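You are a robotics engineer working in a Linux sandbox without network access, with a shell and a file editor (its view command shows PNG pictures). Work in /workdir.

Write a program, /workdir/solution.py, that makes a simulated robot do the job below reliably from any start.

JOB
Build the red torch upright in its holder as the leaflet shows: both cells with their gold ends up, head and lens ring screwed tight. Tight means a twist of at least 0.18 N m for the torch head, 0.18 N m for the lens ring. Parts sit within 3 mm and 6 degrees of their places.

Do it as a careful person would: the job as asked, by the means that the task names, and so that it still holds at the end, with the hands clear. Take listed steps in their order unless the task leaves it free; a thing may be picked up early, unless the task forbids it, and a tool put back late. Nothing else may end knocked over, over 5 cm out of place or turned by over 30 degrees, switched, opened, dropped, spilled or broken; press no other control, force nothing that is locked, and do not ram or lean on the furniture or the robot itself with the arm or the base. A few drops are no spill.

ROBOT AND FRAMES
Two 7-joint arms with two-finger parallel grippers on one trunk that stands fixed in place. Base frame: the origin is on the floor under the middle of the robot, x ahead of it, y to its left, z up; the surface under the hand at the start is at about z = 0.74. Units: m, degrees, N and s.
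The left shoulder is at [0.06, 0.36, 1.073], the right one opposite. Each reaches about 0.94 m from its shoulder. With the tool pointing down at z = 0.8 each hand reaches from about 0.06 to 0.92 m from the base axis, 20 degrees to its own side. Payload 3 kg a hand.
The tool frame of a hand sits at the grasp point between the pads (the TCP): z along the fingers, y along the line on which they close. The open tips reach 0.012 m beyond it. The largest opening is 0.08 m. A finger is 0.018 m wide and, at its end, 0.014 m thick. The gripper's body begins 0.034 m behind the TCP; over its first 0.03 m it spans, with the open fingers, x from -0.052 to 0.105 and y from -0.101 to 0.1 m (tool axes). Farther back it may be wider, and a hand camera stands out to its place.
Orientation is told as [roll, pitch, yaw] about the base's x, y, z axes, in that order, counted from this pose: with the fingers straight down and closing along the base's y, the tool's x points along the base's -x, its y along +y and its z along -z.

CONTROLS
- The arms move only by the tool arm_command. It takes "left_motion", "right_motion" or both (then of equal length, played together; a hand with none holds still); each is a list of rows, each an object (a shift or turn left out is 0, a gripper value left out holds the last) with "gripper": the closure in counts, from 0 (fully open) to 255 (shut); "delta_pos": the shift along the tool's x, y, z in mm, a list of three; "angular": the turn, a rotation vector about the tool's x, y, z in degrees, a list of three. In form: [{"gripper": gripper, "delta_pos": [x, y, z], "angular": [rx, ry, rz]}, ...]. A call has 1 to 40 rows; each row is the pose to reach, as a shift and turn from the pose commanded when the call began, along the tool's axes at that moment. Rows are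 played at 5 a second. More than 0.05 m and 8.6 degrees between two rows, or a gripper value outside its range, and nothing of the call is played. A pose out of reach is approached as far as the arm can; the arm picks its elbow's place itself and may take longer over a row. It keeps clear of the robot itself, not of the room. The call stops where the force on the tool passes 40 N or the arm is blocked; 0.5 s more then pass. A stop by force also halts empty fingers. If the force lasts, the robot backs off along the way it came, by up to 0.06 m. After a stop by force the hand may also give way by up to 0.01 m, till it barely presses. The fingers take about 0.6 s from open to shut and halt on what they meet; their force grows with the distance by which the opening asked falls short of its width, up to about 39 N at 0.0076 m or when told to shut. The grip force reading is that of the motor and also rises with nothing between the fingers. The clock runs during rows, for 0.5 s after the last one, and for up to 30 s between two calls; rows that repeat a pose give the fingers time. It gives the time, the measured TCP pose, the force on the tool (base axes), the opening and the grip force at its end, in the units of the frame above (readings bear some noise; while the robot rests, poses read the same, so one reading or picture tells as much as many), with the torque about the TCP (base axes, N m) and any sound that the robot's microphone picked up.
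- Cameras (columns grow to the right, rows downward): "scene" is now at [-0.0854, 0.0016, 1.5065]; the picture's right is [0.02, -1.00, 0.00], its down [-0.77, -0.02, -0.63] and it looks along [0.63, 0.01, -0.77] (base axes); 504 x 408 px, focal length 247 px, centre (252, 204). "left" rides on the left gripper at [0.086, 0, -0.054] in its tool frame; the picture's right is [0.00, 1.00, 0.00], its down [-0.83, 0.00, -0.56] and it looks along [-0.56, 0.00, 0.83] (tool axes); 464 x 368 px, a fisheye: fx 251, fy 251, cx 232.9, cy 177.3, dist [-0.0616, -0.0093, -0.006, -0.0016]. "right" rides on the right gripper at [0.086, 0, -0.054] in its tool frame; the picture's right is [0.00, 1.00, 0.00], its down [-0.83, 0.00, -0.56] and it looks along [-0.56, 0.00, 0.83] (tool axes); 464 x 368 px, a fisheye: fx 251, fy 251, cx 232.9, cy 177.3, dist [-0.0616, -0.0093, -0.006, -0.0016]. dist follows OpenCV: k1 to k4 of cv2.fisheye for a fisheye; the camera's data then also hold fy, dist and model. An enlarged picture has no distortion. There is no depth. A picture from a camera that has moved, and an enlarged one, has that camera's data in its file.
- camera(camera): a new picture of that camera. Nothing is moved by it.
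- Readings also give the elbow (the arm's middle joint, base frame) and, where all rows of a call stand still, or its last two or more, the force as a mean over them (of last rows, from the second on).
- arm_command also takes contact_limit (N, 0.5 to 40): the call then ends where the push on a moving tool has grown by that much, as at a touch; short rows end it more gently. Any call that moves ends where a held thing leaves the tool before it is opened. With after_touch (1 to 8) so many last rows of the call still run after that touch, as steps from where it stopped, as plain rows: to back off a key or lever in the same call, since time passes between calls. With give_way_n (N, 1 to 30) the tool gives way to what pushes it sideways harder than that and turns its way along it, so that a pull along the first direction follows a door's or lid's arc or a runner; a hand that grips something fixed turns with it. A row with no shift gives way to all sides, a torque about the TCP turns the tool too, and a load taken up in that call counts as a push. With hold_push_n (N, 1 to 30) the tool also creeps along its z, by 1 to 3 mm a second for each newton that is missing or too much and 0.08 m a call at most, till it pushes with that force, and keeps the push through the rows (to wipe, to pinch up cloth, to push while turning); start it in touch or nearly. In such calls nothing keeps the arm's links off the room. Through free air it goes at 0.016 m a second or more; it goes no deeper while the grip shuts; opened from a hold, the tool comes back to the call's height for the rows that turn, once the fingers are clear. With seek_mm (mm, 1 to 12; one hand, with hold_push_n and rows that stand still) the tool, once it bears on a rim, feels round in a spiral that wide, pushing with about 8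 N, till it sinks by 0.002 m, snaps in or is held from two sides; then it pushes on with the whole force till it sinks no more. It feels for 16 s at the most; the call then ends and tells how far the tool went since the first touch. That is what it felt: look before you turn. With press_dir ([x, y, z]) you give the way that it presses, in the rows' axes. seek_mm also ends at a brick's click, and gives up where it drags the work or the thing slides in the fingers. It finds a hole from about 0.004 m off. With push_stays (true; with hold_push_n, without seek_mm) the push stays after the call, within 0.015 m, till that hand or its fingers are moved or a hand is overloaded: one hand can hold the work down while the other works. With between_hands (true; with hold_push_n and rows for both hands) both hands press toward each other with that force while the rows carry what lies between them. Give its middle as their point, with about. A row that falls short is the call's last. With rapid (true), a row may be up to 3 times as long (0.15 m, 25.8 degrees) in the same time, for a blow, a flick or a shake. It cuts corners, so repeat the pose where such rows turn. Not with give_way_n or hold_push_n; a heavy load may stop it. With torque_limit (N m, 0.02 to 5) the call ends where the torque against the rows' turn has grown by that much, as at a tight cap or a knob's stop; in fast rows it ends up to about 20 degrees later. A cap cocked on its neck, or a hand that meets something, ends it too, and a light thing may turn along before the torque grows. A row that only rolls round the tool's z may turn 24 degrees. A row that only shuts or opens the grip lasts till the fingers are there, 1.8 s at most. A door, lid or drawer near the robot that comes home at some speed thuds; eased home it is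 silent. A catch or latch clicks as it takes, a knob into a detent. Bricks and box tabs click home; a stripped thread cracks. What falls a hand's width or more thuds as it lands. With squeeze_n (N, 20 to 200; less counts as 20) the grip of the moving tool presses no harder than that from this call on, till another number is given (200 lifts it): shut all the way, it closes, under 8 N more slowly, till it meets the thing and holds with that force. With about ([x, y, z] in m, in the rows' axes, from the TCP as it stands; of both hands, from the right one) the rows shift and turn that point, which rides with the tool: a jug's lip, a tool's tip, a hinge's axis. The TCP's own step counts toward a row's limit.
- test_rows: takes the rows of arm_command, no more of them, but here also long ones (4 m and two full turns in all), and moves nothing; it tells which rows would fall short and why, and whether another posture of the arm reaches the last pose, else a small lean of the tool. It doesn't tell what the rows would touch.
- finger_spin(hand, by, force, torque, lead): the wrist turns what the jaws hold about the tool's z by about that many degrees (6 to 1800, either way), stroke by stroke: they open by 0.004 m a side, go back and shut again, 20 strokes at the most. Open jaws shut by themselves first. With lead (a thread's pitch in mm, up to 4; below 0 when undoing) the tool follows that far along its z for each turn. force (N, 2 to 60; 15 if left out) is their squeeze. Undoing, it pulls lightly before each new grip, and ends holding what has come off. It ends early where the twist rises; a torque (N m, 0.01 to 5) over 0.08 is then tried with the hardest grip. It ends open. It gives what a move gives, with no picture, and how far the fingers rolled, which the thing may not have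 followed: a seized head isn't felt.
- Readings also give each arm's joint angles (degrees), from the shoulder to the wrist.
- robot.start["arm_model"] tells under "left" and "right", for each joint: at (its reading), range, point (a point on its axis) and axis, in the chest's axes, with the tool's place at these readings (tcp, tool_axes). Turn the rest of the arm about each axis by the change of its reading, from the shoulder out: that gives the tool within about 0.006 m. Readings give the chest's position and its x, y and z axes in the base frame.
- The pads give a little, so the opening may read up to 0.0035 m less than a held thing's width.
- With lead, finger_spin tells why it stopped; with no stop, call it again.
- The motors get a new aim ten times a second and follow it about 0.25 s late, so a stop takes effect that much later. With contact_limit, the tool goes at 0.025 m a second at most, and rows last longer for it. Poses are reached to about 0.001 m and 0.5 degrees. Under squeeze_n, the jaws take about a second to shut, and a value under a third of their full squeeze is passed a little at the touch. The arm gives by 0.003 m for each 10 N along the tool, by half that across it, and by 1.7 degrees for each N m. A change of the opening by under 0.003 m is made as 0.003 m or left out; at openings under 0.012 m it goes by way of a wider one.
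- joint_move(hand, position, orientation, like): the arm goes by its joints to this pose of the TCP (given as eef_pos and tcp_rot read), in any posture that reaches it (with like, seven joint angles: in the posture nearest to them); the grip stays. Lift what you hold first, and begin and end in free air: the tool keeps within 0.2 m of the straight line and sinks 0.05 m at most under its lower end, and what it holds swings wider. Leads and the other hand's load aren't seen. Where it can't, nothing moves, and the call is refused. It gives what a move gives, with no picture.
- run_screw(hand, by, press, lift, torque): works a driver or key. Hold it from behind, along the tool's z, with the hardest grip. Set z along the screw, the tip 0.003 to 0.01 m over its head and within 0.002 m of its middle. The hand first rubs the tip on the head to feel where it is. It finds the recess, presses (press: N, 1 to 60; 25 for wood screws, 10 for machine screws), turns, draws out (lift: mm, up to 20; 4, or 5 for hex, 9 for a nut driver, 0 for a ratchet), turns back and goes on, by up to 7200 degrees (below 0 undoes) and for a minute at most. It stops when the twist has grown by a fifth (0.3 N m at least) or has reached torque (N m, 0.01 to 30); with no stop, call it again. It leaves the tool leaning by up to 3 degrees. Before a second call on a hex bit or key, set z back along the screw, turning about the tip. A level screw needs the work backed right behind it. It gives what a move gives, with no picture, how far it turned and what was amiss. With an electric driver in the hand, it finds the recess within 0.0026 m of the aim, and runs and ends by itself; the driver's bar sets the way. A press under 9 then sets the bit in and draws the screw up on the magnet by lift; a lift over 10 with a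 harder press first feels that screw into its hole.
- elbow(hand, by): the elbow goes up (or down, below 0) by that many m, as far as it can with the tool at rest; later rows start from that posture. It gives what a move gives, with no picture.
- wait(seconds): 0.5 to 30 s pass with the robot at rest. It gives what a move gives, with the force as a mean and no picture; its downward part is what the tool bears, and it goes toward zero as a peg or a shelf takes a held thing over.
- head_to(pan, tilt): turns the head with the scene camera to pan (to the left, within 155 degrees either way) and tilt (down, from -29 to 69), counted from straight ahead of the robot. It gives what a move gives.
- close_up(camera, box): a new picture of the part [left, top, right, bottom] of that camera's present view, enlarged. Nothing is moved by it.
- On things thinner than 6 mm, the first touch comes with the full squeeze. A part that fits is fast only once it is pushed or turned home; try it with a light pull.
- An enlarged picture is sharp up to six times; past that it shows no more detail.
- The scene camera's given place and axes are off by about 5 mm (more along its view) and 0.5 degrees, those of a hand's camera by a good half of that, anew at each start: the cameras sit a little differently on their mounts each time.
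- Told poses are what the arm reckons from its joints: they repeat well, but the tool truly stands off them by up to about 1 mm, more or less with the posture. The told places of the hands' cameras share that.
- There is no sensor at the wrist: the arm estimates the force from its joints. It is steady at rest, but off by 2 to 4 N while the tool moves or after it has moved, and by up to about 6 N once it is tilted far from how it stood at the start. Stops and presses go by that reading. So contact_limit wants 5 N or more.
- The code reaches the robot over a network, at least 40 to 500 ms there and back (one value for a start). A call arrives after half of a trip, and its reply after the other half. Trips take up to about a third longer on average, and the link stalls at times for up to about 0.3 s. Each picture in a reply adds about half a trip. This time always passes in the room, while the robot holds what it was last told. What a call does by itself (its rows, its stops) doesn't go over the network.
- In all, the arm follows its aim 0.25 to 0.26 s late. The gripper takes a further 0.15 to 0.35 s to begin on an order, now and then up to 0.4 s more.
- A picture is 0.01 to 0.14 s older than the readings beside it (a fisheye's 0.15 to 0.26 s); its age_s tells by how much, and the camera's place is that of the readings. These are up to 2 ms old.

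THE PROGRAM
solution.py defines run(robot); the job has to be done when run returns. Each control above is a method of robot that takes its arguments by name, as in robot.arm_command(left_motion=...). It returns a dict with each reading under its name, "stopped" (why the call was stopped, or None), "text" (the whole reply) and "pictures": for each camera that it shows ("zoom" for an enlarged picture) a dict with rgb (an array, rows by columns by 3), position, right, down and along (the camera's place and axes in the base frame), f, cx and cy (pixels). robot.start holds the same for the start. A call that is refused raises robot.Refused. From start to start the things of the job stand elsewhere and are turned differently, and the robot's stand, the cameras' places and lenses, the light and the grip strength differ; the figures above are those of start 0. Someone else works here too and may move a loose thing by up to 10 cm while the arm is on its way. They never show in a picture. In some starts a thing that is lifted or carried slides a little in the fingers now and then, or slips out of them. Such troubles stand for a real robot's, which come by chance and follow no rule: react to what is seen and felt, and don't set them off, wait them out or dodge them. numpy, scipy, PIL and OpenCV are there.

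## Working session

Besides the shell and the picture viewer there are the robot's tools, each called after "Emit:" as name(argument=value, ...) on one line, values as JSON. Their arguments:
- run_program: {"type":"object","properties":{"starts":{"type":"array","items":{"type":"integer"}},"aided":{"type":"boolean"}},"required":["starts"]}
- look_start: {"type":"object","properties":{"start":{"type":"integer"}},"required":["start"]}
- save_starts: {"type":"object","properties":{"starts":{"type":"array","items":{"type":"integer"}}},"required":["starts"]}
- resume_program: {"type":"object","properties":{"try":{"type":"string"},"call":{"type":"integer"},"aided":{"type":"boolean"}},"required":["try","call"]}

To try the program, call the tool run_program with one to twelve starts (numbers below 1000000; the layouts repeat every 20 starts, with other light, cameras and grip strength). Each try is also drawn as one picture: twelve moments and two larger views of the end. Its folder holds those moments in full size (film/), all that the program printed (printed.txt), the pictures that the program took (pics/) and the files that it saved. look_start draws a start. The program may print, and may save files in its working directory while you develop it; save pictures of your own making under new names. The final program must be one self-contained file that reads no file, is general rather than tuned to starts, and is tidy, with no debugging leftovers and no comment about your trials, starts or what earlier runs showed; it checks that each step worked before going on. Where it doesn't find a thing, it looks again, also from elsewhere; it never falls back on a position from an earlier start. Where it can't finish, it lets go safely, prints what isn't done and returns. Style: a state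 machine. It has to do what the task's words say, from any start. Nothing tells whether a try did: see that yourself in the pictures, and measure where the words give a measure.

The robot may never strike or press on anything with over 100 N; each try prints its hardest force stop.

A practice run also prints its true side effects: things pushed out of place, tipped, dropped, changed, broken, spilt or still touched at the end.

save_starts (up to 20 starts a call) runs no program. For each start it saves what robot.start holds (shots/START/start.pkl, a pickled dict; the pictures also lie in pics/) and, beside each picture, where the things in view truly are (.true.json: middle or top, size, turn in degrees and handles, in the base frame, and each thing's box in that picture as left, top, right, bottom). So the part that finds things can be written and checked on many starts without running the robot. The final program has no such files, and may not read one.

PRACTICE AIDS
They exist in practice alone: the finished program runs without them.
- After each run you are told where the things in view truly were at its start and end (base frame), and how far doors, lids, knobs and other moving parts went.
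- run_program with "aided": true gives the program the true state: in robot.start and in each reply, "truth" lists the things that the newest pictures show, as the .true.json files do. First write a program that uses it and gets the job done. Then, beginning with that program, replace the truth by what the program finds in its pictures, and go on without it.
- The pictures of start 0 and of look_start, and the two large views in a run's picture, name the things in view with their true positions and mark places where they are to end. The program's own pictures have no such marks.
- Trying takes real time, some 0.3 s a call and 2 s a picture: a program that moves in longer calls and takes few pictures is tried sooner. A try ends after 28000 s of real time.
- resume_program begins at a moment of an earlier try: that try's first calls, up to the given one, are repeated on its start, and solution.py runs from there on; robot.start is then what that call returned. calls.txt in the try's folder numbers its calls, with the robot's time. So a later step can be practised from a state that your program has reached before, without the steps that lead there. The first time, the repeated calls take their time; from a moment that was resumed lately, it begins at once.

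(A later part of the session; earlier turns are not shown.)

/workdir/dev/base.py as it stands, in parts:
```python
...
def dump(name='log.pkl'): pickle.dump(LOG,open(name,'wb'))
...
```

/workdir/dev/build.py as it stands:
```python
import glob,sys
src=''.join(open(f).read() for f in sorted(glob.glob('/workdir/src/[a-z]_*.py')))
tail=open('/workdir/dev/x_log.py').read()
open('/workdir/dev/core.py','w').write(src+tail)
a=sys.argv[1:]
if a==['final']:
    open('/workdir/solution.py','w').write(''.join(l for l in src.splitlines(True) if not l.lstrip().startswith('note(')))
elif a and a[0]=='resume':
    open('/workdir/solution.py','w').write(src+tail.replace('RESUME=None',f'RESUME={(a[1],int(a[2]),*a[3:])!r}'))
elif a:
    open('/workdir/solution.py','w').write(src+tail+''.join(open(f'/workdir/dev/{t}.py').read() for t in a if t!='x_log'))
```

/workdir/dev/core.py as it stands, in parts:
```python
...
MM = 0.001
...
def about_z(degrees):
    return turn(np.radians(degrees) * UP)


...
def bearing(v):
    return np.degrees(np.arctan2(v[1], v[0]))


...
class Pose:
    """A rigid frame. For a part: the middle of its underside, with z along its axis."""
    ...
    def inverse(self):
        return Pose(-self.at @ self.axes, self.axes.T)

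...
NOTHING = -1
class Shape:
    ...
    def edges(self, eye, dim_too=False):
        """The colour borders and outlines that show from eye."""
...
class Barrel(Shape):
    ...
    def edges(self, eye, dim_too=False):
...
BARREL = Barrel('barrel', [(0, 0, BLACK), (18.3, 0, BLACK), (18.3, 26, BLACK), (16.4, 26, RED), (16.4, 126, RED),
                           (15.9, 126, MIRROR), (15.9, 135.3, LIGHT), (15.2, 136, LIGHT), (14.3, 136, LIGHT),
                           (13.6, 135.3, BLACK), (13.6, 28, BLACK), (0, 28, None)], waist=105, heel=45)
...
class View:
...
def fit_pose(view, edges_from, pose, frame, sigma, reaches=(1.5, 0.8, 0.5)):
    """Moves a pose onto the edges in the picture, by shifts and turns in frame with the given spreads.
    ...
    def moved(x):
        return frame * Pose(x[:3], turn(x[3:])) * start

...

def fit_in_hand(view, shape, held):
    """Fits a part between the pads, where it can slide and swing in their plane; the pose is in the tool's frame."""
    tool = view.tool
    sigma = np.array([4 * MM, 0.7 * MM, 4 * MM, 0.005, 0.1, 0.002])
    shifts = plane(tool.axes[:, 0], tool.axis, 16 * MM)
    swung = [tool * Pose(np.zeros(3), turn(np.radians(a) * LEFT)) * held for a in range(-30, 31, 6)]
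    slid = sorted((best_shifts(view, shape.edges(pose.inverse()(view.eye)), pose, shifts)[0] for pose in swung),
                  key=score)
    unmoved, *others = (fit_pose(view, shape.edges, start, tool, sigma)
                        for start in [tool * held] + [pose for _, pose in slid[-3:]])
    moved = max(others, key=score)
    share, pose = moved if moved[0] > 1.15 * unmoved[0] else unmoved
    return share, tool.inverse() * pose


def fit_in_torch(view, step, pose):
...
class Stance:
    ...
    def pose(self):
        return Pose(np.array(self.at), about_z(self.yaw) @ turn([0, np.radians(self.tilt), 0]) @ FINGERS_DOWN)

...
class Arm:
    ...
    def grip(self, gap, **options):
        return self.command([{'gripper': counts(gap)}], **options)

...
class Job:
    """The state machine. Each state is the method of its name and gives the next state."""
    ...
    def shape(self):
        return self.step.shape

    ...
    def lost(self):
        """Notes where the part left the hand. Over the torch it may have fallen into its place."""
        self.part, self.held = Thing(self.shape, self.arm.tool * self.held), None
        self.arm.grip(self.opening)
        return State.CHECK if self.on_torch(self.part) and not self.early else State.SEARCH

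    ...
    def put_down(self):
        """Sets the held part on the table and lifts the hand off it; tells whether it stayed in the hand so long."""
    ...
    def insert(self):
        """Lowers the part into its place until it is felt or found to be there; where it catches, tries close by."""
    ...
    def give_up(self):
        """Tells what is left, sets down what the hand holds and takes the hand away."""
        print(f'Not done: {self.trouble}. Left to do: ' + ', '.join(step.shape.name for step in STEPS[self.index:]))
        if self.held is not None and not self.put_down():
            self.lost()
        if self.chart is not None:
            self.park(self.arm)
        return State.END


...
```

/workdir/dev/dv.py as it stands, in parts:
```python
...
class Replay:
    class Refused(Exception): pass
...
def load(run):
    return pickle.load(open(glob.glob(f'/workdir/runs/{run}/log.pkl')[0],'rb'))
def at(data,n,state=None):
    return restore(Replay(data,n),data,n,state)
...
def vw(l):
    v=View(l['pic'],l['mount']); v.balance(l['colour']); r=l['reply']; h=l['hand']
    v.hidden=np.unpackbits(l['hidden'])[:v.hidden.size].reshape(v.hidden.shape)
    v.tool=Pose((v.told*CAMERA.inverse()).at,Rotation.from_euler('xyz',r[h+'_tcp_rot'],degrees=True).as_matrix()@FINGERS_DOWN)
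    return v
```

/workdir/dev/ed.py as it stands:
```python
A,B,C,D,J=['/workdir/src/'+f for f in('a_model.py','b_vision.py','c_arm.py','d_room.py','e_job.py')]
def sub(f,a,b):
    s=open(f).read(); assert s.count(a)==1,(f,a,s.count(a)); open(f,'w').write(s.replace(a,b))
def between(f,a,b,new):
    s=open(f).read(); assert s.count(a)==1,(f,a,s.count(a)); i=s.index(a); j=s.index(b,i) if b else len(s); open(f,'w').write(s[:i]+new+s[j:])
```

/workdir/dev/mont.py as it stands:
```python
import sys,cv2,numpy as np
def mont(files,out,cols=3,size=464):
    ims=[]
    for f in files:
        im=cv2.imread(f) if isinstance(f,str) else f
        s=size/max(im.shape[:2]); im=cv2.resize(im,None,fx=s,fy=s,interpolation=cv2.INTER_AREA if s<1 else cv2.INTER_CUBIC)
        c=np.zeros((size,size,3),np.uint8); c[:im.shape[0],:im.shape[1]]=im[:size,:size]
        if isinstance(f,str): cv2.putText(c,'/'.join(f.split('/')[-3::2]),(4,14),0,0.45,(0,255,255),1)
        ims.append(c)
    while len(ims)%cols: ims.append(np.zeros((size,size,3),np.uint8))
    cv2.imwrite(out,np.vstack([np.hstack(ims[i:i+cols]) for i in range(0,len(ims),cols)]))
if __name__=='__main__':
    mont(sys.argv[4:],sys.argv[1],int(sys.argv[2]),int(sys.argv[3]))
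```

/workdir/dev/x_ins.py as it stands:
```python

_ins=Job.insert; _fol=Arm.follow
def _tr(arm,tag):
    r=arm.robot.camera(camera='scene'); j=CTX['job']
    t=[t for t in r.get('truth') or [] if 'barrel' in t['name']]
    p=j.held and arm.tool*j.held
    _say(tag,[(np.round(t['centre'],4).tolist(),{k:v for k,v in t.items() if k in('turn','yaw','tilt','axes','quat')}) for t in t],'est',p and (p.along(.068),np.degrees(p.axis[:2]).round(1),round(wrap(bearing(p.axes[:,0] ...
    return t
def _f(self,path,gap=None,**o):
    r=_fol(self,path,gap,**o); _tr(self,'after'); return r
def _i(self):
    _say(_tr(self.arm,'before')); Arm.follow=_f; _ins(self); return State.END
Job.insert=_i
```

```bash
cd /workdir && python3 dev/build.py && cat > dev/t_tw0.py <<'E'
import sys; sys.path.insert(0,'/workdir/dev')
from dv import *
out=[]
for f in sorted(glob.glob('/workdir/runs/02[78]_start*')):
    d=load(f.split('/')[-1]); ref=None
    for i,l in enumerate(d['log']):
        if l['index']>0: break
        if l['state']=='GRASP': ref=(l,d['log'][i+1]['held'])
        if l['state']=='INSERT': out.append((f[-2:],l,ref))
pickle.dump(out,open('/workdir/dev/twist.pkl','wb')); print(len(out))
E
python3 dev/t_tw0.py; ls -la dev/twist.pkl
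cat > dev/t_tw.py <<'E'
import sys; sys.path.insert(0,'/workdir/dev')
from dv import *
from multiprocessing import Pool
data=pickle.load(open('/workdir/dev/twist.pkl','rb'))
def foot(eye):
    e=BARREL.edges(eye); return e[e.points[:,2]<27*MM]
def one(k):
    s,l,(g,h0)=data[k]; v=vw(l); h0=Pose(*h0)
    s0,before=fit_in_hand(vw(g),BARREL,h0)
    s1,now=fit_in_hand(v,BARREL,before); pose=v.tool*now
    sigma=np.array([1*MM,1*MM,.5*MM,1e-4,1e-4,.1]); res=[]
    for a in range(-18,19,6):
        sh,p=fit_pose(v,foot,pose*Pose(np.zeros(3),about_z(a)),pose,sigma)
        r=pose.inverse()*p; res.append((sh,bearing(r.axes[:,0]),r.at[:2]*1e3))
    res.sort(key=score,reverse=True)
    return f"{s} {l['n']} usual {s0:.2f} now {s1:.2f} "+' | '.join(f'{a:.2f} {b:5.1f} {c.round(1)}' for a,b,c in res[:3])
with Pool(8) as p: print('\n'.join(p.map(one,range(len(data)))))
E
nproc; time python3 dev/t_tw.py
```

```text
43
-rw-r--r-- 1 agent agent 47229363 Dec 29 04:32 dev/twist.pkl
2
40 48 usual 0.82 now 0.72 0.73  -2.3 [-0.  -0.2] | 0.73  -2.2 [-0.  -0.2] | 0.73  -1.6 [-0.  -0.1]
40 52 usual 0.82 now 0.71 0.70  -4.0 [-0.1 -0.2] | 0.70  -2.8 [-0.1 -0.2] | 0.69  -3.6 [-0.1 -0.2]
40 56 usual 0.82 now 0.73 0.72  -2.6 [-0.  -0.2] | 0.72  -3.2 [-0.1 -0.2] | 0.71  -3.6 [-0.1 -0.2]
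40 60 usual 0.82 now 0.69 0.73  -4.4 [ 0.1 -0.5] | 0.73  -4.0 [ 0.1 -0.5] | 0.72  -5.0 [ 0.  -0.5]
40 64 usual 0.82 now 0.63 0.74  -3.9 [ 0.4 -0.7] | 0.74  -3.1 [ 0.5 -0.7] | 0.74  -4.3 [ 0.4 -0.7]
40 68 usual 0.82 now 0.67 0.68  -2.6 [-0.1 -0.1] | 0.67  -3.8 [-0.2 -0.2] | 0.67  -6.0 [-0.4 -0.3]
40 85 usual 0.72 now 0.71 0.78  -0.7 [ 0.1 -0.1] | 0.77   1.6 [0.2 0.1] | 0.76   0.3 [ 0.1 -0. ]
41 48 usual 0.78 now 0.70 0.65   0.5 [ 0.1 -0. ] | 0.65   1.2 [ 0.2 -0. ] | 0.64  -0.1 [ 0.1 -0. ]
42 48 usual 0.72 now 0.62 0.73  -0.2 [0. 0.] | 0.72  -0.9 [-0.  0.] | 0.72   0.1 [ 0. -0.]
43 48 usual 0.72 now 0.69 0.73  -0.9 [0.1 0.1] | 0.73  -0.6 [0.1 0.1] | 0.73  -0.4 [0.1 0.1]
44 48 usual 0.70 now 0.64 0.69  -1.6 [0.1 0.1] | 0.67  -0.4 [0. 0.] | 0.66   0.8 [ 0. -0.]
45 49 usual 0.69 now 0.69 0.78  -0.0 [ 0.1 -0. ] | 0.78   0.1 [ 0.1 -0. ] | 0.77   0.4 [ 0.1 -0. ]
46 49 usual 0.76 now 0.69 0.78   0.3 [ 0.1 -0.1] | 0.77   0.2 [ 0.1 -0.1] | 0.77  -1.0 [ 0.1 -0.2]
47 48 usual 0.76 now 0.67 0.78  -2.7 [-0.   0.3] | 0.78  -2.6 [-0.   0.3] | 0.77  -2.5 [-0.   0.3]
47 52 usual 0.76 now 0.63 0.72  -4.6 [-0.1  0.3] | 0.72  -4.4 [-0.1  0.4] | 0.72  -5.5 [-0.1  0.2]
48 48 usual 0.63 now 0.56 0.58  -2.3 [ 0.2 -0.1] | 0.57  -0.9 [ 0.1 -0.1] | 0.55  -5.7 [ 0.2 -0. ]
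49 48 usual 0.76 now 0.67 0.61   0.4 [ 0.1 -0.1] | 0.60   1.1 [ 0.1 -0.1] | 0.60   1.6 [ 0.1 -0.1]
50 48 usual 0.67 now 0.58 0.64   3.4 [ 0.1 -0.1] | 0.62   0.1 [0.2 0.1] | 0.62   1.9 [ 0.1 -0.1]
51 60 usual 0.69 now 0.72 0.79  -2.0 [0.1 0.1] | 0.79   0.7 [ 0.1 -0. ] | 0.79  -0.4 [0.1 0. ]
52 73 usual 0.70 now 0.70 0.78  -0.9 [ 0.1 -0. ] | 0.78  -1.4 [ 0.1 -0.1] | 0.77   0.3 [ 0.  -0.1]
53 48 usual 0.68 now 0.65 0.83   1.1 [ 0.  -0.1] | 0.82  -0.8 [ 0.1 -0.1] | 0.82   0.4 [ 0. -0.]
54 63 usual 0.77 now 0.60 0.77   5.3 [ 0.6 -0.7] | 0.76   4.7 [ 0.5 -0.6] | 0.76   5.8 [ 0.7 -0.7]
54 67 usual 0.77 now 0.54 0.75   7.3 [0.3 0.2] | 0.75   7.0 [0.3 0.2] | 0.75   7.4 [0.3 0.2]
54 71 usual 0.77 now 0.55 0.76   7.4 [0.5 0.1] | 0.75   7.5 [0.5 0.1] | 0.73   7.6 [0.5 0. ]
54 75 usual 0.77 now 0.53 0.73   7.6 [0.3 0.3] | 0.73   7.4 [0.4 0.2] | 0.72   6.9 [0.3 0.2]
54 79 usual 0.77 now 0.51 0.75   7.1 [0.3 0.3] | 0.75   7.4 [0.3 0.3] | 0.75   7.5 [0.3 0.3]
54 83 usual 0.77 now 0.60 0.74   7.3 [0.3 0.2] | 0.74   7.6 [0.3 0.2] | 0.74   7.9 [0.3 0.2]
54 100 usual 0.72 now 0.65 0.78   0.9 [-0. -0.] | 0.77   0.4 [ 0. -0.] | 0.77   0.5 [ 0. -0.]
55 48 usual 0.72 now 0.71 0.78  -0.5 [0.1 0.1] | 0.77  -0.1 [0.1 0. ] | 0.76   0.2 [0.1 0. ]
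56 49 usual 0.72 now 0.66 0.74  -0.3 [0. 0.] | 0.73  -0.0 [0. 0.] | 0.73   0.3 [0. 0.]
57 80 usual 0.78 now 0.79 0.82   0.6 [-0.1  0.1] | 0.81   0.3 [-0.1  0.1] | 0.81   0.8 [-0.1  0.1]
58 59 usual 0.67 now 0.66 0.76  -1.4 [0.1 0.1] | 0.75  -2.1 [0.2 0.1] | 0.73  -0.8 [0.1 0.1]
59 48 usual 0.74 now 0.63 0.75   0.1 [ 0. -0.] | 0.74  -0.1 [0. 0.] | 0.74   0.4 [-0.1  0. ]
60 62 usual 0.74 now 0.69 0.74   3.6 [-0.2  0.2] | 0.74   3.9 [-0.2  0.2] | 0.73   3.1 [-0.2  0.1]
60 66 usual 0.74 now 0.65 0.69   2.5 [-0.2  0. ] | 0.69   3.7 [-0.2  0.1] | 0.69   3.3 [-0.2  0.1]
60 70 usual 0.74 now 0.64 0.69   3.5 [-0.2  0.1] | 0.68   4.2 [-0.2  0.1] | 0.65   4.6 [-0.2  0.1]
60 74 usual 0.74 now 0.66 0.69   3.9 [-0.3 -0. ] | 0.69   5.2 [-0.2  0. ] | 0.68   4.9 [-0.2  0.1]
60 78 usual 0.74 now 0.65 0.69   5.6 [-0.3 -0.1] | 0.68   5.0 [-0.3 -0.1] | 0.67   4.5 [-0.3 -0.1]
60 82 usual 0.74 now 0.65 0.69   4.4 [-0.4 -0.5] | 0.69   4.7 [-0.4 -0.5] | 0.69   5.0 [-0.4 -0.4]
60 99 usual 0.69 now 0.66 0.78   0.3 [-0.  0.] | 0.78   0.6 [-0.  0.] | 0.77   1.0 [-0.1  0. ]
61 61 usual 0.79 now 0.75 0.76   0.3 [0. 0.] | 0.75   0.8 [ 0.1 -0. ] | 0.74  -0.3 [0. 0.]
62 49 usual 0.68 now 0.63 0.68   1.0 [-0.1 -0.1] | 0.66  -0.6 [-0. -0.] | 0.66  -0.1 [-0.  -0.1]
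63 49 usual 0.73 now 0.69 0.77  -0.6 [ 0.1 -0. ] | 0.75  -1.1 [ 0.1 -0. ] | 0.75  -1.0 [ 0.1 -0. ]
real	1m4.674s
user	1m55.350s
sys	0m8.421s
```

```bash
cd /workdir && python3 - <<'E'
import sys; sys.path.insert(0,'dev')
from ed import *
sub(B,'''def fit_in_hand(view, shape, held):
    """Fits a part between the pads, where it can slide and swing in their plane; the pose is in the tool's frame."""
''','''def fit_foot(view, pose):
    """Turns the barrel about its axis until the outline of its foot suits the picture."""
    def edges_from(eye):
        edges = BARREL.edges(eye)
        return edges[(edges.points[:, 2] < 26 * MM) & (edges.sides.min(1) == NOTHING)]

    sigma = np.array([MM, MM, 0.5 * MM, 1e-4, 1e-4, 0.2])
    return fit_pose(view, edges_from, pose, pose, sigma, (2.5, 2.0, 1.5, 1.0, 0.8, 0.5))[1]


def fit_in_hand(view, shape, held):
    """Fits a part between the pads, where it can slide, swing and turn; the pose is in the tool's frame."""
''')
sub(B,'''    share, pose = moved if moved[0] > 1.15 * unmoved[0] else unmoved
''','''    share, pose = moved if moved[0] > 1.15 * unmoved[0] else unmoved
    if shape is BARREL:
        share, pose = fit_pose(view, shape.edges, fit_foot(view, pose), tool, sigma)
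''')
E
python3 dev/build.py; cat > dev/t_tw.py <<'E'
import sys; sys.path.insert(0,'/workdir/dev')
from dv import *
from multiprocessing import Pool
data=pickle.load(open('/workdir/dev/twist.pkl','rb'))
def one(k):
    s,l,(g,h0)=data[k]; v=vw(l); h0=Pose(*h0)
    s0,before=fit_in_hand(vw(g),BARREL,h0); o=''
    for a in (0,-8,8):
        s1,now=fit_in_hand(v,BARREL,before*Pose(np.zeros(3),about_z(a))); r=before.inverse()*now
        o+=f' | {s1:.2f} tw {bearing(r.axes[:,0]):5.1f}'+(f' {((now.at-before.at)*1e3).round(1)} {np.degrees(now.axis-before.axis)[:2].round(1)}' if a==0 else '')
    return f"{s} {l['n']} usual {s0:.2f} {bearing((h0.inverse()*before).axes[:,0]):5.1f}"+o
with Pool(2) as p: print('\n'.join(p.map(one,range(len(data)))))
E
time python3 dev/t_tw.py
```

```text
40 48 usual 0.82   0.0 | 0.73 tw  -2.6 [-0.6  0.  -1. ] [ 1.1 -0.1] | 0.71 tw  -3.0 | 0.73 tw  -2.4
40 52 usual 0.82   0.0 | 0.71 tw  -4.1 [ 0.4 -0.1 -1.2] [0.6 0. ] | 0.70 tw  -4.5 | 0.71 tw  -3.9
40 56 usual 0.82   0.0 | 0.73 tw  -3.3 [ 0.1 -0.2 -1. ] [0.7 0. ] | 0.73 tw  -3.6 | 0.73 tw  -3.0
40 60 usual 0.82   0.0 | 0.70 tw  -4.1 [-0.8  0.2 -0.1] [ 0.6 -0.2] | 0.72 tw  -5.2 | 0.69 tw  -4.0
40 64 usual 0.82   0.0 | 0.73 tw  -4.0 [-0.8 -0.2 -1. ] [1.  0.1] | 0.72 tw  -4.5 | 0.70 tw  -4.1
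40 68 usual 0.82   0.0 | 0.69 tw  -4.5 [-0.9 -0.1 -1. ] [1.3 0. ] | 0.69 tw  -4.7 | 0.70 tw  -4.1
40 85 usual 0.74   0.2 | 0.70 tw  -0.1 [-0.2 -0.   0.6] [-0.2  0. ] | 0.72 tw  -0.4 | 0.67 tw  -0.1
41 48 usual 0.82   0.0 | 0.70 tw   0.3 [ 0. -0. -0.] [-0.  0.] | 0.70 tw  -0.0 | 0.71 tw   5.8
42 48 usual 0.71   0.1 | 0.62 tw  -0.1 [-0.4  0.1  0.1] [ 0.1 -0.1] | 0.62 tw  -0.3 | 0.61 tw  -0.0
43 48 usual 0.70  -0.2 | 0.68 tw  -0.5 [-0.5  0.2 -0.1] [ 0.2 -0.1] | 0.69 tw  -1.2 | 0.68 tw   0.3
44 48 usual 0.70   0.1 | 0.65 tw  -0.8 [-0.4  0.1  0.1] [ 0.1 -0.1] | 0.65 tw  -1.1 | 0.66 tw  -0.4
45 49 usual 0.69  -0.0 | 0.68 tw  -0.0 [-0.5  0.   0.1] [ 0.2 -0. ] | 0.69 tw  -0.1 | 0.69 tw  -0.0
46 49 usual 0.79   0.1 | 0.69 tw   0.3 [0.  0.1 0.3] [-0.1 -0.1] | 0.69 tw   0.2 | 0.68 tw   0.5
47 48 usual 0.76   0.1 | 0.69 tw  -3.1 [0.  0.1 0.1] [-0. -0.] | 0.67 tw  -3.2 | 0.68 tw  -3.1
47 52 usual 0.76   0.1 | 0.65 tw  -3.0 [-0.6  0.2  0. ] [ 0.2 -0.1] | 0.65 tw  -3.1 | 0.64 tw  -3.0
48 48 usual 0.62  -0.0 | 0.57 tw  -1.6 [-0.2 -0.1  0. ] [ 0.1 -0. ] | 0.57 tw  -2.0 | 0.50 tw  11.8
49 48 usual 0.73   0.1 | 0.67 tw   0.7 [-0.5 -0.   0. ] [ 0.2 -0. ] | 0.67 tw   0.6 | 0.65 tw   1.1
50 48 usual 0.69  -0.0 | 0.65 tw   2.9 [-0.4 -0.2  0.2] [0.  0.1] | 0.62 tw   1.6 | 0.65 tw   3.2
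51 60 usual 0.69   0.2 | 0.72 tw  -0.9 [-0.3 -0.1  0.1] [-0.  0.] | 0.72 tw  -1.1 | 0.72 tw  -0.2
52 73 usual 0.70  -0.2 | 0.71 tw  -0.7 [-0.3  0.3  0.1] [ 0.1 -0.2] | 0.69 tw  -1.0 | 0.70 tw  -0.5
53 48 usual 0.67   0.2 | 0.65 tw  -0.5 [ 0.1 -0.1  0.1] [-0.1  0.1] | 0.66 tw  -0.9 | 0.65 tw  -0.7
54 63 usual 0.74  -0.2 | 0.71 tw   3.4 [-0.9 -0.3 -1.1] [1.1 0.3] | 0.71 tw   3.8 | 0.72 tw   4.2
54 67 usual 0.74  -0.2 | 0.73 tw   7.8 [-0.4 -0.4 -1.2] [0.9 0.2] | 0.72 tw   7.7 | 0.72 tw   7.9
54 71 usual 0.74  -0.2 | 0.69 tw   7.3 [ 0.  -0.3  0.4] [-0.2  0.3] | 0.73 tw   7.9 | 0.74 tw   7.9
54 75 usual 0.74  -0.2 | 0.71 tw   7.0 [ 1.3 -0.4  0.1] [-0.6  0.3] | 0.66 tw   7.0 | 0.72 tw   7.9
54 79 usual 0.74  -0.2 | 0.74 tw   7.1 [ 0.7 -0.5  0.1] [-0.4  0.4] | 0.71 tw   7.0 | 0.74 tw   7.4
54 83 usual 0.74  -0.2 | 0.70 tw   6.6 [ 1.1 -0.6  0.1] [-0.6  0.4] | 0.63 tw   6.4 | 0.70 tw   6.4
54 100 usual 0.72   0.1 | 0.64 tw   0.5 [-0.7 -0.2  0.1] [0.2 0. ] | 0.64 tw   0.4 | 0.65 tw   0.4
55 48 usual 0.70  -0.3 | 0.70 tw   0.5 [-0.4  0.2  0.4] [-0.1  0. ] | 0.71 tw   0.0 | 0.70 tw   0.9
56 49 usual 0.70  -0.1 | 0.66 tw   0.1 [-0.3 -0.2  0.3] [-0.1  0.1] | 0.66 tw   0.0 | 0.66 tw   0.6
57 80 usual 0.79   0.2 | 0.79 tw   0.3 [-0.3 -0.3  0.1] [-0.1  0.1] | 0.80 tw   0.2 | 0.78 tw   0.4
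58 59 usual 0.69  -0.3 | 0.68 tw  -0.8 [-0.1  0.   0.1] [-0.  0.] | 0.67 tw  -1.5 | 0.67 tw  -0.4
59 48 usual 0.74   0.1 | 0.64 tw   0.1 [-0.6 -0.3  0.1] [0.2 0.1] | 0.64 tw  -0.1 | 0.64 tw  -0.0
60 62 usual 0.77   0.5 | 0.69 tw   3.6 [-0.3 -0.1  0.1] [0.1 0.1] | 0.68 tw   3.3 | 0.72 tw   4.6
60 66 usual 0.77   0.5 | 0.69 tw   3.7 [-0.8  0.3  1.3] [-0.4  0. ] | 0.58 tw  -8.5 | 0.68 tw   5.6
60 70 usual 0.77   0.5 | 0.68 tw   3.5 [-0.6  0.6  1.1] [-0.4 -0.1] | 0.68 tw   3.1 | 0.67 tw   3.9
60 74 usual 0.77   0.5 | 0.71 tw   4.5 [-2.5  0.9  0.9] [ 0.5 -0.3] | 0.67 tw   4.9 | 0.70 tw   4.8
60 78 usual 0.77   0.5 | 0.69 tw   4.6 [-2.7  0.7  0.9] [ 0.6 -0.2] | 0.39 tw  -9.5 | 0.70 tw   4.6
60 82 usual 0.77   0.5 | 0.69 tw   4.4 [-3.5  0.9  0.8] [ 1.  -0.3] | 0.50 tw -10.9 | 0.70 tw   4.5
60 99 usual 0.73   0.1 | 0.73 tw   0.6 [-0.5 -0.  -1.6] [1.1 0. ] | 0.73 tw   0.1 | 0.68 tw   0.6
61 61 usual 0.80  -0.2 | 0.73 tw  -0.1 [-0.2 -0.3  0.1] [0.1 0.1] | 0.70 tw  -0.2 | 0.77 tw   0.1
62 49 usual 0.69   0.1 | 0.60 tw   0.2 [-0.3 -0.   0.1] [0.  0.1] | 0.64 tw  -0.4 | 0.68 tw  -2.2
63 49 usual 0.73  -0.2 | 0.70 tw  -0.5 [-0.3  0.2 -0.1] [ 0.2 -0.2] | 0.69 tw  -0.8 | 0.69 tw  -0.1
real	2m10.387s
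user	3m30.863s
sys	0m12.911s
```

```bash
cd /workdir && python3 dev/build.py resume 028_start54 61 INSERT && cat dev/x_ins.py >> solution.py
```

```text
(no output)
```

Emit:
resume_program(try="028_start54", call=61, aided=true)

```text
start 54: the program ran to its end; ended at 139 s after 6 calls; force stops 0; side effects: none; picture: runs/030_start54/film.png
truly, at the start (base frame, m): torch barrel middle [0.806, 0.21, 0.808], turned -151.0 degrees; round cell middle [0.543, 0.276, 0.765], turned 3.0 degrees; round cell middle [0.601, 0.111, 0.765], turned 10.0 degrees; lamp insert middle [0.696, 0.184, 0.75], turned 49.0 degrees; mirror cup middle [0.793, -0.022, 0.758], turned -119.0 degrees; torch head middle [0.621, -0.062, 0.765], turned 12.0 degrees; lens ring middle [0.748, -0.136, 0.749], turned -25.0 degrees; lantern globe middle [0.59, -0.325, 0.782], turned -90.0 degrees; diffuser middle [0.58, -0.43, 0.775], turned -90.0 degrees; lantern hood middle [0.74, -0.36, 0.763], turned -90.0 degrees; thumb nut middle [0.55, -0.52, 0.748], turned -90.0 degrees; lantern base middle [0.68, -0.55, 0.815], turned -90.0 degrees
truly, at the end (base frame, m): torch barrel middle [0.68, 0.03, 0.818], turned -149.0 degrees; round cell middle [0.543, 0.276, 0.765], turned 3.0 degrees; round cell middle [0.601, 0.111, 0.765], turned 10.0 degrees; lamp insert middle [0.696, 0.184, 0.75], turned 49.0 degrees; mirror cup middle [0.521, -0.125, 0.758], turned -67.0 degrees; torch head middle [0.621, -0.062, 0.765], turned 12.0 degrees; lens ring middle [0.748, -0.136, 0.749], turned -25.0 degrees; lantern globe middle [0.59, -0.325, 0.782], turned -90.0 degrees; leaflet middle [0.963, 0.15, 0.873], turned -95.0 degrees; diffuser middle [0.58, -0.43,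 0.775], turned -90.0 degrees; lantern hood middle [0.74, -0.36, 0.763], turned -90.0 degrees; thumb nut middle [0.55, -0.52, 0.748], turned -90.0 degrees; lantern base middle [0.68, -0.55, 0.815], turned -90.0 degrees; thumb nut middle [0.55, -0.58, 0.748], turned -90.0 degrees
```

```bash
cd /workdir && cut -c1-260 runs/030_start54/dbg.txt; python3 dev/build.py resume 028_start60 60 INSERT && cat dev/x_ins.py >> solution.py
```

```text
before [([0.68, 0.03, 0.867], {'yaw': -150.0, 'tilt': 0})] est (array([0.6814, 0.0293, 0.867 ]), array([ 0.1, -0. ]), np.float64(0.3)) holder [0.6812 0.0302 0.74  ] [-0.1, -0.1, -20.6]
[{'name': 'torch barrel', 'centre': [0.68, 0.03, 0.867], 'size': [0.04, 0.035, 0.136], 'yaw': -150.0, 'tilt': 0, 'foot_top_z': [0.799, 0.936]}]
after [([0.68, 0.03, 0.818], {'yaw': -150.0, 'tilt': 0})] est (array([0.6818, 0.0299, 0.8177]), array([ 0., -0.]), np.float64(-0.4)) holder [0.6812 0.0302 0.74  ] [-0.1, -0.1, -20.7]
67 139s INSERT->CHECK  slide [-0.1 -0.2 -0.1] [ 0.1 -0.  -0. ] 0.62 z 9.7
```

Emit:
resume_program(try="028_start60", call=60, aided=true)

```text
start 60: the program ran to its end; ended at 149 s after 6 calls; force stops 0; side effects: none; picture: runs/031_start60/film.png
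truly, at the start (base frame, m): torch barrel middle [0.634, 0.269, 0.808], turned -122.0 degrees; round cell middle [0.476, -0.089, 0.765], turned -83.0 degrees; round cell middle [0.517, 0.31, 0.765], turned 32.0 degrees; lamp insert middle [0.56, 0.157, 0.75], turned 143.0 degrees; mirror cup middle [0.513, 0.041, 0.758], turned -2.0 degrees; torch head middle [0.569, -0.206, 0.765], turned -101.0 degrees; lens ring middle [0.563, -0.098, 0.749], turned -133.0 degrees; leaflet middle [0.806, -0.037, 0.873], turned -99.0 degrees; lantern globe middle [0.54, -0.325, 0.782], turned -90.0 degrees; lantern hood middle [0.69, -0.36, 0.763], turned -90.0 degrees; diffuser middle [0.53, -0.43, 0.775], turned -90.0 degrees
truly, at the end (base frame, m): torch barrel middle [0.63, 0.03, 0.818], turned -90.0 degrees; round cell middle [0.476, -0.089, 0.765], turned -83.0 degrees; round cell middle [0.517, 0.31, 0.765], turned 32.0 degrees; lamp insert middle [0.56, 0.157, 0.75], turned 143.0 degrees; mirror cup middle [0.513, 0.041, 0.758], turned -2.0 degrees; torch head middle [0.569, -0.206, 0.765], turned -101.0 degrees; lens ring middle [0.563, -0.098, 0.749], turned -133.0 degrees; leaflet middle [0.806, -0.037, 0.873], turned -99.0 degrees; lantern globe middle [0.54, -0.325, 0.782], turned -90.0 degrees; diffuser middle [0.53, -0.43, 0.775], turned -90.0 degrees; lantern hood middle [0.69, -0.36, 0.763], turned -90.0 degrees; lantern base middle [0.63, -0.55, 0.815], turned -90.0 degrees; thumb nut middle [0.5, -0.52, 0.748], turned -90.0 degrees; thumb nut middle [0.5, -0.58, 0.748], turned -90.0 degrees; leaflet middle [0.899, -0.55, 0.873], turned -90.0 degrees
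```

```bash
cd /workdir && cut -c1-260 runs/031_start60/dbg.txt; python3 dev/build.py final
```

```text
before [([0.628, 0.03, 0.868], {'yaw': -87.0, 'tilt': 0})] est (array([0.6286, 0.03  , 0.8678]), array([ 0.2, -0.1]), np.float64(-0.4)) holder [0.6297 0.0299 0.74  ] [-0.3, -0.1, -5.2]
[{'name': 'torch barrel', 'centre': [0.628, 0.03, 0.868], 'size': [0.04, 0.035, 0.136], 'yaw': -87.0, 'tilt': 0, 'foot_top_z': [0.8, 0.936]}]
   [64 147s arm_command] stopped in row 13 (left hand): TOUCH p[0.6316, 0.0299, 0.8711] F[0.4, 0.0, 3.4]
after [([0.63, 0.03, 0.818], {'yaw': -90.0, 'tilt': 1})] est (array([0.6304, 0.0298, 0.8171]), array([-0.2, -0.6]), np.float64(0.2)) holder [0.6297 0.0299 0.74  ] [0.3, -0.4, -8.4]
66 149s INSERT->CHECK  slide [-0.3 -0.1  0.3] [ 0.   0.1 -0. ] 0.71 z 9.1
```

```bash
cd /workdir && python3 - <<'E'
import sys; sys.path.insert(0,'dev')
from ed import *
sub(J,'''        if self.held is not None and not self.put_down():
            self.lost()
        if self.chart''','''        if self.held is None or not self.put_down():
            self.held = None
            self.arm.grip(max(self.arm.gap, self.opening))
        if self.chart''')
E
cat > dev/x_ref.py <<'E'

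def _refuse(self): raise self.robot.Refused('staged')
Job.screw=_refuse
Job.insert=_refuse
E
python3 - <<'E'
import sys; sys.path.insert(0,'/workdir/dev')
from dv import *
print([(n,s) for n,s,_ in load('028_start53')['snap'] if s in('INSERT','SCREW')])
E
```

```text
[(46, 'INSERT'), (63, 'INSERT'), (80, 'INSERT'), (96, 'INSERT'), (113, 'INSERT'), (116, 'SCREW'), (135, 'INSERT'), (152, 'INSERT'), (155, 'SCREW')]
```

```bash
cd /workdir && python3 dev/build.py resume 028_start53 113 INSERT && cat dev/x_ref.py >> solution.py
```

```text
(no output)
```

Emit:
resume_program(try="028_start53", call=113)

```text
start 53: the program ran to its end; ended at 259 s after 6 calls; force stops 0; side effects: none; picture: runs/032_start53/film.png
truly, at the start (base frame, m): torch barrel middle [0.793, 0.07, 0.808], turned 69.0 degrees; round cell middle [0.697, -0.196, 0.765], turned 2.0 degrees; round cell middle [0.669, 0.222, 0.765], turned -22.0 degrees; lamp insert middle [0.726, 0.285, 0.75], turned 171.0 degrees; mirror cup middle [0.681, 0.095, 0.758], turned -176.0 degrees; torch head middle [0.84, -0.1, 0.765], turned -21.0 degrees; lens ring middle [0.615, -0.092, 0.749], turned 19.0 degrees; lantern globe middle [0.64, -0.375, 0.782], turned -90.0 degrees; diffuser middle [0.63, -0.48, 0.775], turned -90.0 degrees; lantern hood middle [0.79, -0.41, 0.763], turned -90.0 degrees
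truly, at the end (base frame, m): torch barrel middle [0.73, -0.02, 0.818], turned 90.0 degrees; round cell middle [0.73, -0.021, 0.803], turned 0.0 degrees; round cell middle [0.731, -0.02, 0.853], turned -19.0 degrees; lamp insert middle [0.731, -0.02, 0.889], turned 167.0 degrees; mirror cup middle [0.681, 0.095, 0.758], turned -176.0 degrees; torch head middle [0.646, -0.219, 0.765], turned -56.0 degrees; lens ring middle [0.615, -0.092, 0.749], turned 19.0 degrees; lantern globe middle [0.64, -0.375, 0.782], turned -90.0 degrees; diffuser middle [0.63, -0.48, 0.775], turned -90.0 degrees; lantern hood middle [0.79, -0.41, 0.763], turned -90.0 degrees; thumb nut middle [0.6, -0.57, 0.748], turned -90.0 degrees; lantern base middle [0.73, -0.6, 0.815], turned -90.0 degrees; thumb nut middle [0.6, -0.63, 0.748], turned -90.0 degrees
Not done: the robot refused a call: staged. Left to do: head, mirror cup, lens ring
```

```bash
cd /workdir && cut -c1-260 runs/032_start53/dbg.txt; python3 dev/build.py resume 028_start53 116 SCREW && cat dev/x_ref.py >> solution.py
```

```text
   [115 250s elbow] right hand out of reach, approached as far as the arm can: row 1 p[0.6495, -0.2216, 0.7955] F[0.0, -1.2, -0.4]
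   [116 252s arm_command] stopped in row 4 (right hand): TOUCH p[0.6479, -0.2206, 0.7808] F[1.3, -1.6, 0.9]
119 259s GIVE_UP->END  to [ 0.65  -0.221  0.782] yaw -47 tilt -18 lean 2
```

Emit:
resume_program(try="028_start53", call=116)

```text
start 53: the program ran to its end; ended at 256 s after 2 calls; force stops 0; side effects: none; picture: runs/033_start53/film.png
truly, at the start (base frame, m): torch barrel middle [0.793, 0.07, 0.808], turned 69.0 degrees; round cell middle [0.697, -0.196, 0.765], turned 2.0 degrees; round cell middle [0.669, 0.222, 0.765], turned -22.0 degrees; lamp insert middle [0.726, 0.285, 0.75], turned 171.0 degrees; mirror cup middle [0.681, 0.095, 0.758], turned -176.0 degrees; torch head middle [0.84, -0.1, 0.765], turned -21.0 degrees; lens ring middle [0.615, -0.092, 0.749], turned 19.0 degrees; lantern globe middle [0.64, -0.375, 0.782], turned -90.0 degrees; diffuser middle [0.63, -0.48, 0.775], turned -90.0 degrees; lantern hood middle [0.79, -0.41, 0.763], turned -90.0 degrees
truly, at the end (base frame, m): torch barrel middle [0.73, -0.021, 0.818], turned 90.0 degrees; lamp insert middle [0.73, -0.02, 0.889], turned 167.0 degrees; mirror cup middle [0.681, 0.095, 0.758], turned -176.0 degrees; torch head middle [0.73, -0.021, 0.906], turned -13.0 degrees; lens ring middle [0.615, -0.092, 0.749], turned 19.0 degrees; lantern globe middle [0.64, -0.375, 0.782], turned -90.0 degrees; diffuser middle [0.63, -0.48, 0.775], turned -90.0 degrees; lantern hood middle [0.79, -0.41, 0.763], turned -90.0 degrees; thumb nut middle [0.6, -0.57, 0.748], turned -90.0 degrees; lantern base middle [0.73, -0.6, 0.815], turned -90.0 degrees; thumb nut middle [0.6, -0.63, 0.748], turned -90.0 degrees
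Not done: the robot refused a call: staged. Left to do: head, mirror cup, lens ring
```

```bash
cd /workdir && cut -c1-260 runs/033_start53/dbg.txt; python3 dev/build.py x_log
```

```text
118 256s GIVE_UP->END 
```

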